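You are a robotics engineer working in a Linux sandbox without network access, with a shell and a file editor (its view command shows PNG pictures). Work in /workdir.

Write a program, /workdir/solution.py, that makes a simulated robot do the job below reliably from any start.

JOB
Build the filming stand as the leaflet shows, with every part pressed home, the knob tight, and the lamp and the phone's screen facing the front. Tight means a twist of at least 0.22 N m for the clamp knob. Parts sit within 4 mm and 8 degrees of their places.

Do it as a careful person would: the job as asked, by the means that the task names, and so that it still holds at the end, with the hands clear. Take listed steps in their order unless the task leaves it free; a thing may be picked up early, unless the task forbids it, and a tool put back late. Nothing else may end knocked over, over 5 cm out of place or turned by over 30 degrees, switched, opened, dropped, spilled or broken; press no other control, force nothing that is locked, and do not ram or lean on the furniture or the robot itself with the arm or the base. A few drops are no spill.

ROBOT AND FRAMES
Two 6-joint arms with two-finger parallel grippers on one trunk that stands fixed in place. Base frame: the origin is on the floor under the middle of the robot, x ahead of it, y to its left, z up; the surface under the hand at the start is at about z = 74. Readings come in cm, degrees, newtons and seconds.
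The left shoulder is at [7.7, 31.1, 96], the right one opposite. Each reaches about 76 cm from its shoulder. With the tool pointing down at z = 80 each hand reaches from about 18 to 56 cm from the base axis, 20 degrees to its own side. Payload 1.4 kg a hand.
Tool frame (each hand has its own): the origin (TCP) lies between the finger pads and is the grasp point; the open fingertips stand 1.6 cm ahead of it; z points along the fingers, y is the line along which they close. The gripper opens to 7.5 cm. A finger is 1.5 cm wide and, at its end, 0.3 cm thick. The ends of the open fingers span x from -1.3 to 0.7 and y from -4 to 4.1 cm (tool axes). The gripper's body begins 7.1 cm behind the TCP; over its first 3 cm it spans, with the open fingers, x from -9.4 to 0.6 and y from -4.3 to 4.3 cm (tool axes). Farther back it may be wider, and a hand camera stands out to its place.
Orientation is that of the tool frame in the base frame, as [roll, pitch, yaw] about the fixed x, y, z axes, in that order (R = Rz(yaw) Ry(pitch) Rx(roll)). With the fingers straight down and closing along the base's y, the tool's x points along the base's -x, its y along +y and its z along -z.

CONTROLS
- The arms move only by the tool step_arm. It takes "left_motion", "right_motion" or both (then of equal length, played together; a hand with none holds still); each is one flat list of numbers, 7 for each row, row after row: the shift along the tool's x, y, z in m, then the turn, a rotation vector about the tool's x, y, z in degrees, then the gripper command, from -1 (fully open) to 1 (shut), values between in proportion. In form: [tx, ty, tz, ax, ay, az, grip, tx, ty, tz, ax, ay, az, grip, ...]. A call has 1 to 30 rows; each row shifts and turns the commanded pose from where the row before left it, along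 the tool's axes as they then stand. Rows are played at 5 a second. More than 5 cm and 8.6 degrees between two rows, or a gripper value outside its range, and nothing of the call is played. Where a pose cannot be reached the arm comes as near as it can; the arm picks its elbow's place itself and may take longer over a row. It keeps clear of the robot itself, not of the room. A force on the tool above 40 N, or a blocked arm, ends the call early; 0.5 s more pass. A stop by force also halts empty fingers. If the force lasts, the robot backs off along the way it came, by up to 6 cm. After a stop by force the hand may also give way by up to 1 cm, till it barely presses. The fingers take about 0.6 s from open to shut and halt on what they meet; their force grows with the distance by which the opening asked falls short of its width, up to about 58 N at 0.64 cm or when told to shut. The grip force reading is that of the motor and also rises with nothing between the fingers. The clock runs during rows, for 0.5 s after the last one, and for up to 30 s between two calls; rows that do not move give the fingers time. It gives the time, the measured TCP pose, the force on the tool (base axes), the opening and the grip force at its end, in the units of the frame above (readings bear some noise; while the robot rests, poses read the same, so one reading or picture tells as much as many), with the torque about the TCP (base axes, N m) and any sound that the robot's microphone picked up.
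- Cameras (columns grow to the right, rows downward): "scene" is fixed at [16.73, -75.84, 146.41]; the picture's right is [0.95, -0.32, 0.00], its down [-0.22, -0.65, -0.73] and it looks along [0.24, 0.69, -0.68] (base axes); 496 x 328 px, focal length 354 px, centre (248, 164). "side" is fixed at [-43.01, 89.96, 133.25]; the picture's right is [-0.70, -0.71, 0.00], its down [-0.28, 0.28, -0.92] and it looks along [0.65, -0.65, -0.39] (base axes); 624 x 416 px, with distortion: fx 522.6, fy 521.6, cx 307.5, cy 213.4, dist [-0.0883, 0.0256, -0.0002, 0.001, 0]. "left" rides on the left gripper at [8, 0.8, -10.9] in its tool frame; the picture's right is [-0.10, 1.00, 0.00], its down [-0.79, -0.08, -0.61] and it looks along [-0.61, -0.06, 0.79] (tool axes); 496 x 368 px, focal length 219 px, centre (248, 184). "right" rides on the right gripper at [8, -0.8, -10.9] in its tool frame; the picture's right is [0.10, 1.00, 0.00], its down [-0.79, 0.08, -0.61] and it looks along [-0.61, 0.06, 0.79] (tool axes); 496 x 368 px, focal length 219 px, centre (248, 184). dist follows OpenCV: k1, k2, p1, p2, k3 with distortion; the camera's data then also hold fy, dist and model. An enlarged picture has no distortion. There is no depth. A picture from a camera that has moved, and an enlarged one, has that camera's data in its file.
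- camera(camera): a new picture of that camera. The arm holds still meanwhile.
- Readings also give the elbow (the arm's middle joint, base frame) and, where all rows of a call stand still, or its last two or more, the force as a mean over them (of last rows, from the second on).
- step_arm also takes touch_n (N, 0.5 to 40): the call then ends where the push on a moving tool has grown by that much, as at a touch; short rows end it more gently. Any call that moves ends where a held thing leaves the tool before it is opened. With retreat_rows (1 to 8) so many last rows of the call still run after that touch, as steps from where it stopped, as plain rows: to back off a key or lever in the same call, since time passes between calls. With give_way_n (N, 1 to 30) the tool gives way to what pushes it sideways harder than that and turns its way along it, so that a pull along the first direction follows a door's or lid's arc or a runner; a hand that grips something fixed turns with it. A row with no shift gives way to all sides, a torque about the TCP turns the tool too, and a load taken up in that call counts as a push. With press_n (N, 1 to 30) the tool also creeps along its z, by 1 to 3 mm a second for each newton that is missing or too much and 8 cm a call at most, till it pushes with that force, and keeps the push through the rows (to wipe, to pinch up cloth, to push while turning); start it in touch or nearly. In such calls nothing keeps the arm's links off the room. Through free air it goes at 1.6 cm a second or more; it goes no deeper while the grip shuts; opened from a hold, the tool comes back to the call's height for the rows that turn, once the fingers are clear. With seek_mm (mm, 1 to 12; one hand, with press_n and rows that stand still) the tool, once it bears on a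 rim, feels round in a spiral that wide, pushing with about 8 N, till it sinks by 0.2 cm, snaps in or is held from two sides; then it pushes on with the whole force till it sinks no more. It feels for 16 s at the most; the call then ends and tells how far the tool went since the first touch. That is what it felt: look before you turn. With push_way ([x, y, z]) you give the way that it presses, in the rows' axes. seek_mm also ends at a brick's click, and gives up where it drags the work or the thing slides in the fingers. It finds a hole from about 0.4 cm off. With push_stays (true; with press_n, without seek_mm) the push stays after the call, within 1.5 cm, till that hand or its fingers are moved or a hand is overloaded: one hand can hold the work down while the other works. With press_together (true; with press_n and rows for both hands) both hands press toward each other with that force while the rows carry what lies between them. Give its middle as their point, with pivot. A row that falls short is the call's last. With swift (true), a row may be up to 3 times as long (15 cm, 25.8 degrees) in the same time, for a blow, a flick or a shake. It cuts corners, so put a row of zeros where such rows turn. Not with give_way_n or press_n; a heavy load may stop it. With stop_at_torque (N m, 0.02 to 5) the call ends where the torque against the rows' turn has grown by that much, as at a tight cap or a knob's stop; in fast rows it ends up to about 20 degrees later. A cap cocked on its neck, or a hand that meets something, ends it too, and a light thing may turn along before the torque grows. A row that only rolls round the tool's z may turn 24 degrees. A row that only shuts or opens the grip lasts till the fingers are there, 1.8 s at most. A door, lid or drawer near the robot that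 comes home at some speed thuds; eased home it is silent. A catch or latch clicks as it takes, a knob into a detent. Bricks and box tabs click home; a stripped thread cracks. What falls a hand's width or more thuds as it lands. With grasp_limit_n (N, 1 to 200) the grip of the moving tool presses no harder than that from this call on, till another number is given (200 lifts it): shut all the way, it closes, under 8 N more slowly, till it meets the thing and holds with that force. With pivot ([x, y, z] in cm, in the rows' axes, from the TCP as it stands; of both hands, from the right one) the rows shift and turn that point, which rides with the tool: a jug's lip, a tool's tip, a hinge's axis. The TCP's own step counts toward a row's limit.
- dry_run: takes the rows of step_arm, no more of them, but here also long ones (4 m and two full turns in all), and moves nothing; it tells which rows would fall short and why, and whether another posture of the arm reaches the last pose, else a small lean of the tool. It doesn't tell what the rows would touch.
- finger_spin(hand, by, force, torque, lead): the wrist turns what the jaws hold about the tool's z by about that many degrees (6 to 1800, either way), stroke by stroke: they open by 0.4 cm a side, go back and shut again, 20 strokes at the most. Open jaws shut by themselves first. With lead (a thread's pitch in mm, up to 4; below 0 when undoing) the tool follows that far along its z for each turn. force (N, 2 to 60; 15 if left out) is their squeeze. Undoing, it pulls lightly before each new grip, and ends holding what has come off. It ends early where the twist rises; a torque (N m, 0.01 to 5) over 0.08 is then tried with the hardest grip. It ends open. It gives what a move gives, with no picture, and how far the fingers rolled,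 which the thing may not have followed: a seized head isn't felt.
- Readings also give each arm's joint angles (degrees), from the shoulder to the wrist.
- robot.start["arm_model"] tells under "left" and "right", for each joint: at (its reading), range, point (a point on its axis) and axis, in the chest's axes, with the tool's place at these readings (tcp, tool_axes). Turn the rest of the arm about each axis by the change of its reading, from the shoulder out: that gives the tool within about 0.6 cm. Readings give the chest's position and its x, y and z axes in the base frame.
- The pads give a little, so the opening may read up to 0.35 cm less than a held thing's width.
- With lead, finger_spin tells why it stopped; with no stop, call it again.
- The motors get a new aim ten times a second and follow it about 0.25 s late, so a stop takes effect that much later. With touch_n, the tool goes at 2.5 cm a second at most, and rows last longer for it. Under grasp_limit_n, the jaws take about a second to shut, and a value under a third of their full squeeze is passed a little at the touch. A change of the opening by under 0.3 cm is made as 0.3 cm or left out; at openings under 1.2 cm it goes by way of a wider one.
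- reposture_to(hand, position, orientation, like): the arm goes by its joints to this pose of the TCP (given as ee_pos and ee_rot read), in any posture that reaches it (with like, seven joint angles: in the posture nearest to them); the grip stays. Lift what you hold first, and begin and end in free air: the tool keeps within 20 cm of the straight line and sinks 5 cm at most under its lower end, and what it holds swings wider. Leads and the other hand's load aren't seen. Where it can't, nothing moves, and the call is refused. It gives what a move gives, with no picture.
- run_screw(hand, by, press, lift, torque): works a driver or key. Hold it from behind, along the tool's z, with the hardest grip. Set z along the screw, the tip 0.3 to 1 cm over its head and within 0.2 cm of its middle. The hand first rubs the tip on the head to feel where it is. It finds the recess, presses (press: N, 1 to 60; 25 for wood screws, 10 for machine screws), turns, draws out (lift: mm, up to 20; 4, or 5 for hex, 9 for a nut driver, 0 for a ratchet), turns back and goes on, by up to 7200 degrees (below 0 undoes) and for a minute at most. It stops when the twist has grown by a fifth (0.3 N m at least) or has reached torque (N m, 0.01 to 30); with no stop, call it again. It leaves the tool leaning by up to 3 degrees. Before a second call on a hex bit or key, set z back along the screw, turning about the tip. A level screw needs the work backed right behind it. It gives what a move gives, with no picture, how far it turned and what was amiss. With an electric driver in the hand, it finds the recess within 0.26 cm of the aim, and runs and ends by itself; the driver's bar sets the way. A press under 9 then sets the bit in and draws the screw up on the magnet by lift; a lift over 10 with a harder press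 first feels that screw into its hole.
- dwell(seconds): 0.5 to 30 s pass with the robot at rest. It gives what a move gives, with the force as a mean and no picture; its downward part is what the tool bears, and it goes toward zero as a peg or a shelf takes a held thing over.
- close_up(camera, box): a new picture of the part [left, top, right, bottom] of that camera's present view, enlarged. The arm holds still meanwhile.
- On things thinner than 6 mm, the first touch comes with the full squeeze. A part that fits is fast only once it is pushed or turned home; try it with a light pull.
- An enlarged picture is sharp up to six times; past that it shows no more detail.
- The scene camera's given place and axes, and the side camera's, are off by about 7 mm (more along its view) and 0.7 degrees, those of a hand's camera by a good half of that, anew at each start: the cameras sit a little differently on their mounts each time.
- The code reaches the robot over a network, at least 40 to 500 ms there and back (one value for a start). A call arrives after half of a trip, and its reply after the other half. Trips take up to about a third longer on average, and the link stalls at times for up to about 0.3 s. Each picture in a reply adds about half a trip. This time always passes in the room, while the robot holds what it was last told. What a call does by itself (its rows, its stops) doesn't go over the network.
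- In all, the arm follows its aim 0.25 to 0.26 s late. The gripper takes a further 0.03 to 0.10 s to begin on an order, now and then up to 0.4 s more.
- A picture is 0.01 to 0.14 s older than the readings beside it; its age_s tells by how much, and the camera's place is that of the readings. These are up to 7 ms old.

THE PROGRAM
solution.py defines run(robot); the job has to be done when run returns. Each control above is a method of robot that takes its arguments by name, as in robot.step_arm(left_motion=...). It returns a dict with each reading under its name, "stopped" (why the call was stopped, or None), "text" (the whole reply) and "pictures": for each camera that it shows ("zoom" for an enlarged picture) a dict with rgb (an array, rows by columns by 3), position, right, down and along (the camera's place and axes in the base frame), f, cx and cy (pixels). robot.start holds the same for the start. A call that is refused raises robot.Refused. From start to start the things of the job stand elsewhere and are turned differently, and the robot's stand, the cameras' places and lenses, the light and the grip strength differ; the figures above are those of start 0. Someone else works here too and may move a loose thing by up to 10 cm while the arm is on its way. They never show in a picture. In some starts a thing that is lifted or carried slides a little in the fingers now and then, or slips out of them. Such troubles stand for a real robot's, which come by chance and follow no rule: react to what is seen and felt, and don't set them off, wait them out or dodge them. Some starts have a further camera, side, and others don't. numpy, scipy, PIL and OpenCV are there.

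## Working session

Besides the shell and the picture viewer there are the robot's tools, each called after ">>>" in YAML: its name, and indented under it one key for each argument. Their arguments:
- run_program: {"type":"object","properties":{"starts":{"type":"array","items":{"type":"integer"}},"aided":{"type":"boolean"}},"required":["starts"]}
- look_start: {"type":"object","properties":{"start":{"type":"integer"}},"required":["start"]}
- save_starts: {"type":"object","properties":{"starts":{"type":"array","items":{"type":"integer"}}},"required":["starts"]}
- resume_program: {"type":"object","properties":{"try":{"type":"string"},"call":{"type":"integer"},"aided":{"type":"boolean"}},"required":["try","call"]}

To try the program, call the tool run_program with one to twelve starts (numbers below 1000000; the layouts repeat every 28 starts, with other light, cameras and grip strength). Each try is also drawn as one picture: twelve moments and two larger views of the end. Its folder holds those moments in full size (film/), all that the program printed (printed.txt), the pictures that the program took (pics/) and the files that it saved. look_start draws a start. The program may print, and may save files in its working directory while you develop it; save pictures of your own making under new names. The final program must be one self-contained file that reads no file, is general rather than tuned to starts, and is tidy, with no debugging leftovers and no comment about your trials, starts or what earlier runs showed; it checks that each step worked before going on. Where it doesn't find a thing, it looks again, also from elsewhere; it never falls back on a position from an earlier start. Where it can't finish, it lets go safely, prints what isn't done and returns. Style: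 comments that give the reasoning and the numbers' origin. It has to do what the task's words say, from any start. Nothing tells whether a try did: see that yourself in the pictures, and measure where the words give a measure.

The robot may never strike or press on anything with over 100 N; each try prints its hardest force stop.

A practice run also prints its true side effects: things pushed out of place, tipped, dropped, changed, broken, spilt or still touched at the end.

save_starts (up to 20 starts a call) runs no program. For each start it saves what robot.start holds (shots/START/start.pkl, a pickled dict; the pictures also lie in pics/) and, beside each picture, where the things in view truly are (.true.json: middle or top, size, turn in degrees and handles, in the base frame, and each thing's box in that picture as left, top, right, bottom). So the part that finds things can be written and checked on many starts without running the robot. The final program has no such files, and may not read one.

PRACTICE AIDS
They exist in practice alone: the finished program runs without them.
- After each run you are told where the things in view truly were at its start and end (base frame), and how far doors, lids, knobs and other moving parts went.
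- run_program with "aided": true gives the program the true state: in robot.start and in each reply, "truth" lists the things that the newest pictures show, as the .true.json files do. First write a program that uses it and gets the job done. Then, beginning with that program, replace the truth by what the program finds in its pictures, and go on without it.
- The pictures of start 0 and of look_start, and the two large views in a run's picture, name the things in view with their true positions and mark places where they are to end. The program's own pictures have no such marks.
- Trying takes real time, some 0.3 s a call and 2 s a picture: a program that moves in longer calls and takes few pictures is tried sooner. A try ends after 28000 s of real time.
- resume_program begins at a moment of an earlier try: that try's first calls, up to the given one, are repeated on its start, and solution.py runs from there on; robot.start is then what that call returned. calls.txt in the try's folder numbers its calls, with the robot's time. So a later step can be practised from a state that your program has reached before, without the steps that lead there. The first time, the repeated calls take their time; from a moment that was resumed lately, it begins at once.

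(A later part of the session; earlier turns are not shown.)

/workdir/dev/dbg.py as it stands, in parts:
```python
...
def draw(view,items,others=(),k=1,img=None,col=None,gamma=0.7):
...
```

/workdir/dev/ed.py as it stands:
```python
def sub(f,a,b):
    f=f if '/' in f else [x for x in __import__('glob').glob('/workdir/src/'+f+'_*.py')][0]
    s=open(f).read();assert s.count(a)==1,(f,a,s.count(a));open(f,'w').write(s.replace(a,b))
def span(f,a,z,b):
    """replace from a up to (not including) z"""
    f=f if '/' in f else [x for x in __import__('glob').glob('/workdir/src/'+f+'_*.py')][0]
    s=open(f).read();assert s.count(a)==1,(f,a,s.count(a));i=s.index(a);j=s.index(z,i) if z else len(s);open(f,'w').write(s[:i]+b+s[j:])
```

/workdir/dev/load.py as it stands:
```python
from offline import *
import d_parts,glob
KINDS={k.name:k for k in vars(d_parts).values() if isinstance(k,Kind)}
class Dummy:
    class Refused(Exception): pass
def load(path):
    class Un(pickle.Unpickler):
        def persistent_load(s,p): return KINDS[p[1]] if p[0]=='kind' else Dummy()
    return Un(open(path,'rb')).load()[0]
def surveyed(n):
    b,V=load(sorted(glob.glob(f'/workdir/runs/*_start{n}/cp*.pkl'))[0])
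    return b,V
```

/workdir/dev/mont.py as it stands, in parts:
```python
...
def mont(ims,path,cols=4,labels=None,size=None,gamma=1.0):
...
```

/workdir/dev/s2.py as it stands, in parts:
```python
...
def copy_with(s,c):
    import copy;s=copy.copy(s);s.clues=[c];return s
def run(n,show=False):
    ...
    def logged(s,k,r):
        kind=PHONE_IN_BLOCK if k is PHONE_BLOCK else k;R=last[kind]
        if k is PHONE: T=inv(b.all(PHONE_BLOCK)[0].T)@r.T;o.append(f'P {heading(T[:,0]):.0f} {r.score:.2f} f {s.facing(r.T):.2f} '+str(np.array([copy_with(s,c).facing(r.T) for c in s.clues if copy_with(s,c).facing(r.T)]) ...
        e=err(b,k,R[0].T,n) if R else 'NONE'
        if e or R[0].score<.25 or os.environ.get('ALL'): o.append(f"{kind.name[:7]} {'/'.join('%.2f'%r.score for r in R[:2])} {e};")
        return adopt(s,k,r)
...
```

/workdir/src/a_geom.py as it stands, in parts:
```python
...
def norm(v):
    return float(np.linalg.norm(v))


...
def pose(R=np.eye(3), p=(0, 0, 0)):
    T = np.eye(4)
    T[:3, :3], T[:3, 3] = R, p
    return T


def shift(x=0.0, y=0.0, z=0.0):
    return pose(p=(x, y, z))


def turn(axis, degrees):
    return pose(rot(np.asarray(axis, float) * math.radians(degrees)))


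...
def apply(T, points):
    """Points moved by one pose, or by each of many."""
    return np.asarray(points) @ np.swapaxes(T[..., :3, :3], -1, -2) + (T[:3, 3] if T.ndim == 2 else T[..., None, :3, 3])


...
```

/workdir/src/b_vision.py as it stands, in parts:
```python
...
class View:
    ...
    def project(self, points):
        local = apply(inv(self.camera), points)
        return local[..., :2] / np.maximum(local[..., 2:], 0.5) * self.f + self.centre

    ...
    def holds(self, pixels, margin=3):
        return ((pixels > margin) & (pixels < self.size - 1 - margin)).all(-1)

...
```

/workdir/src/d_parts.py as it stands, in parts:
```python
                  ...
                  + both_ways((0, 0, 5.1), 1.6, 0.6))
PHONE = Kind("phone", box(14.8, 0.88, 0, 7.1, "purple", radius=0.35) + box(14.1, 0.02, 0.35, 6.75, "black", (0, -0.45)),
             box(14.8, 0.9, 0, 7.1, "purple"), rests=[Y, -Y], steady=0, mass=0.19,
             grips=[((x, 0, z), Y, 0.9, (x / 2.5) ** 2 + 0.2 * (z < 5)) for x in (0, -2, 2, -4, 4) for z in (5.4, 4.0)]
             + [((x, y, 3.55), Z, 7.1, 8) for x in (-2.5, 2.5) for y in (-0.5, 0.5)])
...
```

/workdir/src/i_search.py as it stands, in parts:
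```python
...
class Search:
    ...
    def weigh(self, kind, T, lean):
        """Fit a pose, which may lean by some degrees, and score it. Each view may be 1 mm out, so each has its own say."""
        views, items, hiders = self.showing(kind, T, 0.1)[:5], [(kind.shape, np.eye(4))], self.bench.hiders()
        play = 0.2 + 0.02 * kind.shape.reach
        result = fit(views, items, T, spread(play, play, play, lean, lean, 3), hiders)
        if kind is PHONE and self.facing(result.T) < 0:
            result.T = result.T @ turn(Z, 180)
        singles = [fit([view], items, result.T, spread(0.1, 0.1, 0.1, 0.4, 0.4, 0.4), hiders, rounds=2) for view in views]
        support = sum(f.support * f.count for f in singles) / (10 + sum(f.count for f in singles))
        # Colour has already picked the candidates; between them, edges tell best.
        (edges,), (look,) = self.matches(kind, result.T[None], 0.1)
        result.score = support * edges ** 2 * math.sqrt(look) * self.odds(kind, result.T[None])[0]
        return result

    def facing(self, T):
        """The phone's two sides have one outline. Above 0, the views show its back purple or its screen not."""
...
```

```bash
cd /workdir && cat > /tmp/e.py <<'EOF'
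from ed import *
sub('i','''        if kind is PHONE and self.facing(result.T) < 0:
            result.T = result.T @ turn(Z, 180)
        singles''','''        if kind is PHONE and self.facing(result.T) < 0:
            result.T = result.T @ turn(Z, 180)
        singles''')
sub('d','''box(14.8, 0.88, 0, 7.1, "purple", radius=0.35) + box(14.1, 0.02, 0.35, 6.75, "black", (0, -0.45)),
''','''box(14.8, 0.88, 0, 7.1, "purple", radius=0.35) + box(14.1, 0.02, 0.35, 6.75, "black", (0, -0.45))
             + box(14.1, 0.02, 0.35, 6.75, "purple", (0, 0.45)),
''')
sub('dev/s2.py',"""f {s.facing(r.T):.2f} '+str(np.array([copy_with(s,c).facing(r.T) for c in s.clues if copy_with(s,c).facing(r.T)])))""","""f {s.facing(r.T):.2f} {T[:3,3]};')""")
EOF
./py /tmp/e.py; ./s2 | sed 's/\[0\/[0-9]\]//g'
```

```text
41 25s    P -91 18 f 64 [-2.38  51  47]; phone 18;
42 21s    P -90 23 f 92 [-2.38  44  58]; phone 23;
43 20s    P -91 25 f 55 [-1.97 -0.01  76];
45 24s phone i 38/29 2.0cm tilt 1/0 BAD;    P -91 34 f 58 [-1.87 -0.14  52];
47 28s [2/8]  base 19/04; long ar 17/13 2.0cm tilt 3/0 BAD;  lamp 45/33 1.3cm tilt 91/91 BAD; cradle 29/28 1.2cm tilt 90/90 BAD; shutter 29/27 0.9cm tilt 19/0 BAD; P -91 28 f 35 [-2.12  0.2   62]; sleeve 21/14 2.5cm tilt 1/0 BAD; sleeve 13/10 2.3cm tilt 2/0 BAD; NO short arm NO leaflet NO sleeve NO medium arm
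49 19s    P -90 24 f 38 [-2.    07  91]; phone 24; windscr 23/20; microph 21/15; column 19/17;
50 25s base 43/11 1.3cm tilt 0/0 BAD;    column 20/17 10.9cm tilt 93/90 BAD; NO phone
52 21s    P -90 19 f 55 [-2.49  43  45]; phone 19; NO windscreen
54 25s    P -90 24 f 52 [-1.92  05  92]; phone 24; lamp 15/15 1.8cm tilt 110/64 BAD;
56 22s    P -89 21 f 75 [-2.02 -0.21  61]; phone 21;
59 24s phone i 48/18 1.5cm tilt 1/0 BAD; [1/4]  medium  24/17;  sleeve 35/33 0.4cm tilt 11/0 BAD; cradle 29/27 26.9cm tilt 90/90 BAD; P -90 25 f 10 [-1.39  46  1.07]; phone 25; microph 17/12; NO column
62 20s long ar 37/26 1.3cm tilt 1/0 BAD;    P -90 26 f 28 [-2.08  12  93];
```

```bash
cd /workdir && cat > /tmp/c.py <<'EOF'
from s2 import *
ims=[]
for n in (41,45,50):
    b,V=run(n);blk=b.all(PHONE_BLOCK)[0];T=blk.T@shift(-2,0,.45)@turn(Z,-90);c=apply(T,(5,0,6))
    for v in V: v.camera=v.eye.T
    vs=sorted([v for v in V[1:] if v.holds(v.project(c),30)],key=lambda v:-v.f/norm(v.camera[:3,3]-c))
    for v in (vs*2)[:3]:
        im=draw(v,[(PHONE.shape,T),(PHONE_BLOCK.shape,blk.T)],k=3);r=int(3*6*v.f/norm(v.camera[:3,3]-c))
        ims.append(cv2.getRectSubPix(im,(2*r,2*r),tuple(map(float,3*v.project(c)))))
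mont(ims,'v/a.png',3,size=(360,360))
EOF
./py /tmp/c.py >/dev/null
```

```text
(no output)
```

View /workdir/v/a.png

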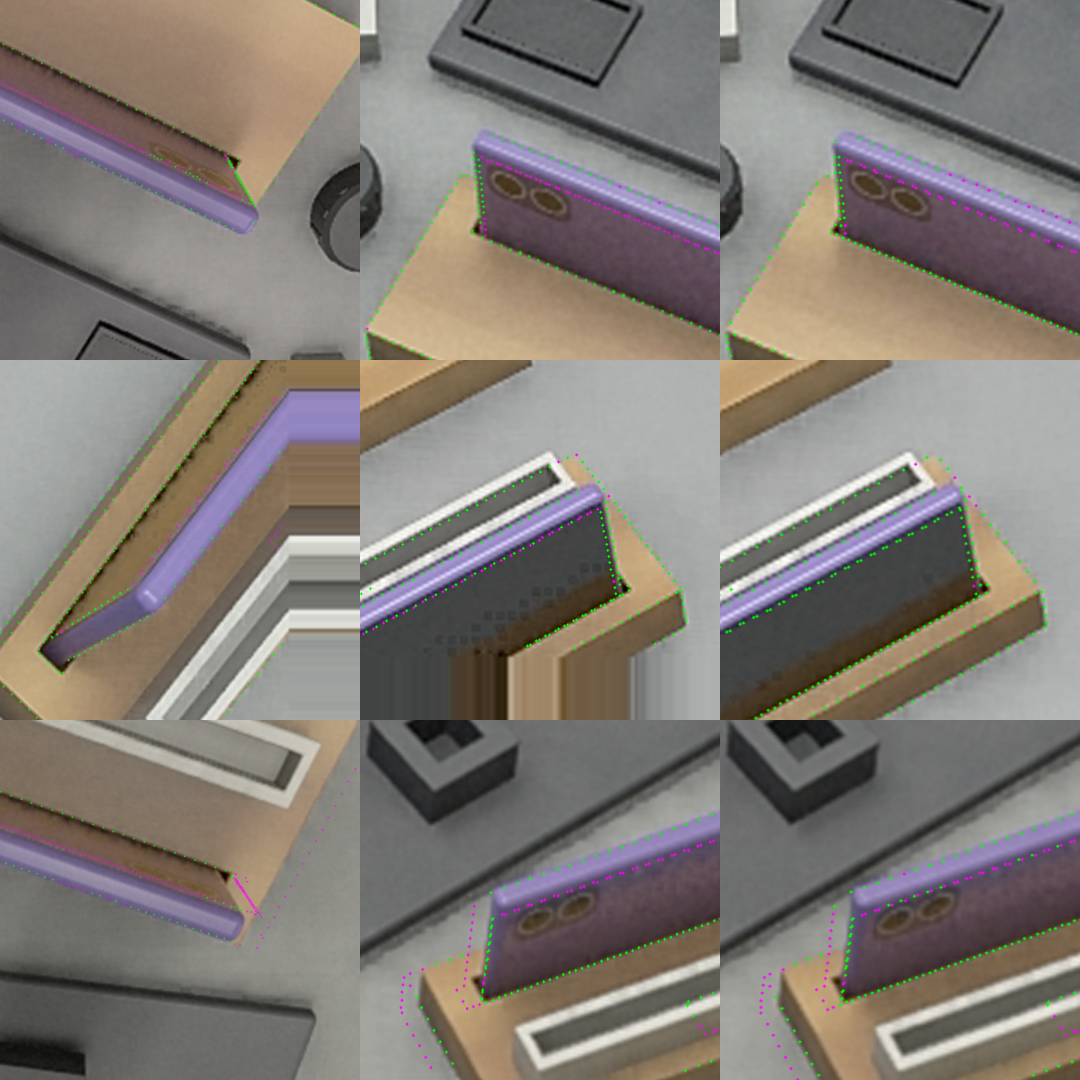

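```bash
cd /workdir
grep -h "stopped:" runs/03[5-9]*/log.txt runs/040*/log.txt | grep -v "stopped: None" | sed 's/^ *\[[^]]*\]//; s/[0-9.]\+/N/g' | sort | uniq -c | cut -c1-330; grep -h "heard" runs/040*/log.txt runs/030*/log.txt| sed 's/.*stopped: //' | sort | uniq -c | cut -c1-200
```

```text
      5  step_arm {} stopped: stopped in row N (left hand): the held thing left the tool; the commanded pose is now the measured one {'stopped in row N (left hand)': 'the held thing left the tool; the commanded pose is now the measured one'}
      1  step_arm {} stopped: stopped in row N (right hand): the held thing left the tool; the commanded pose is now the measured one {'stopped in row N (right hand)': 'the held thing left the tool; the commanded pose is now the measured one'}
      6 None {'heard': 'snap'}
```

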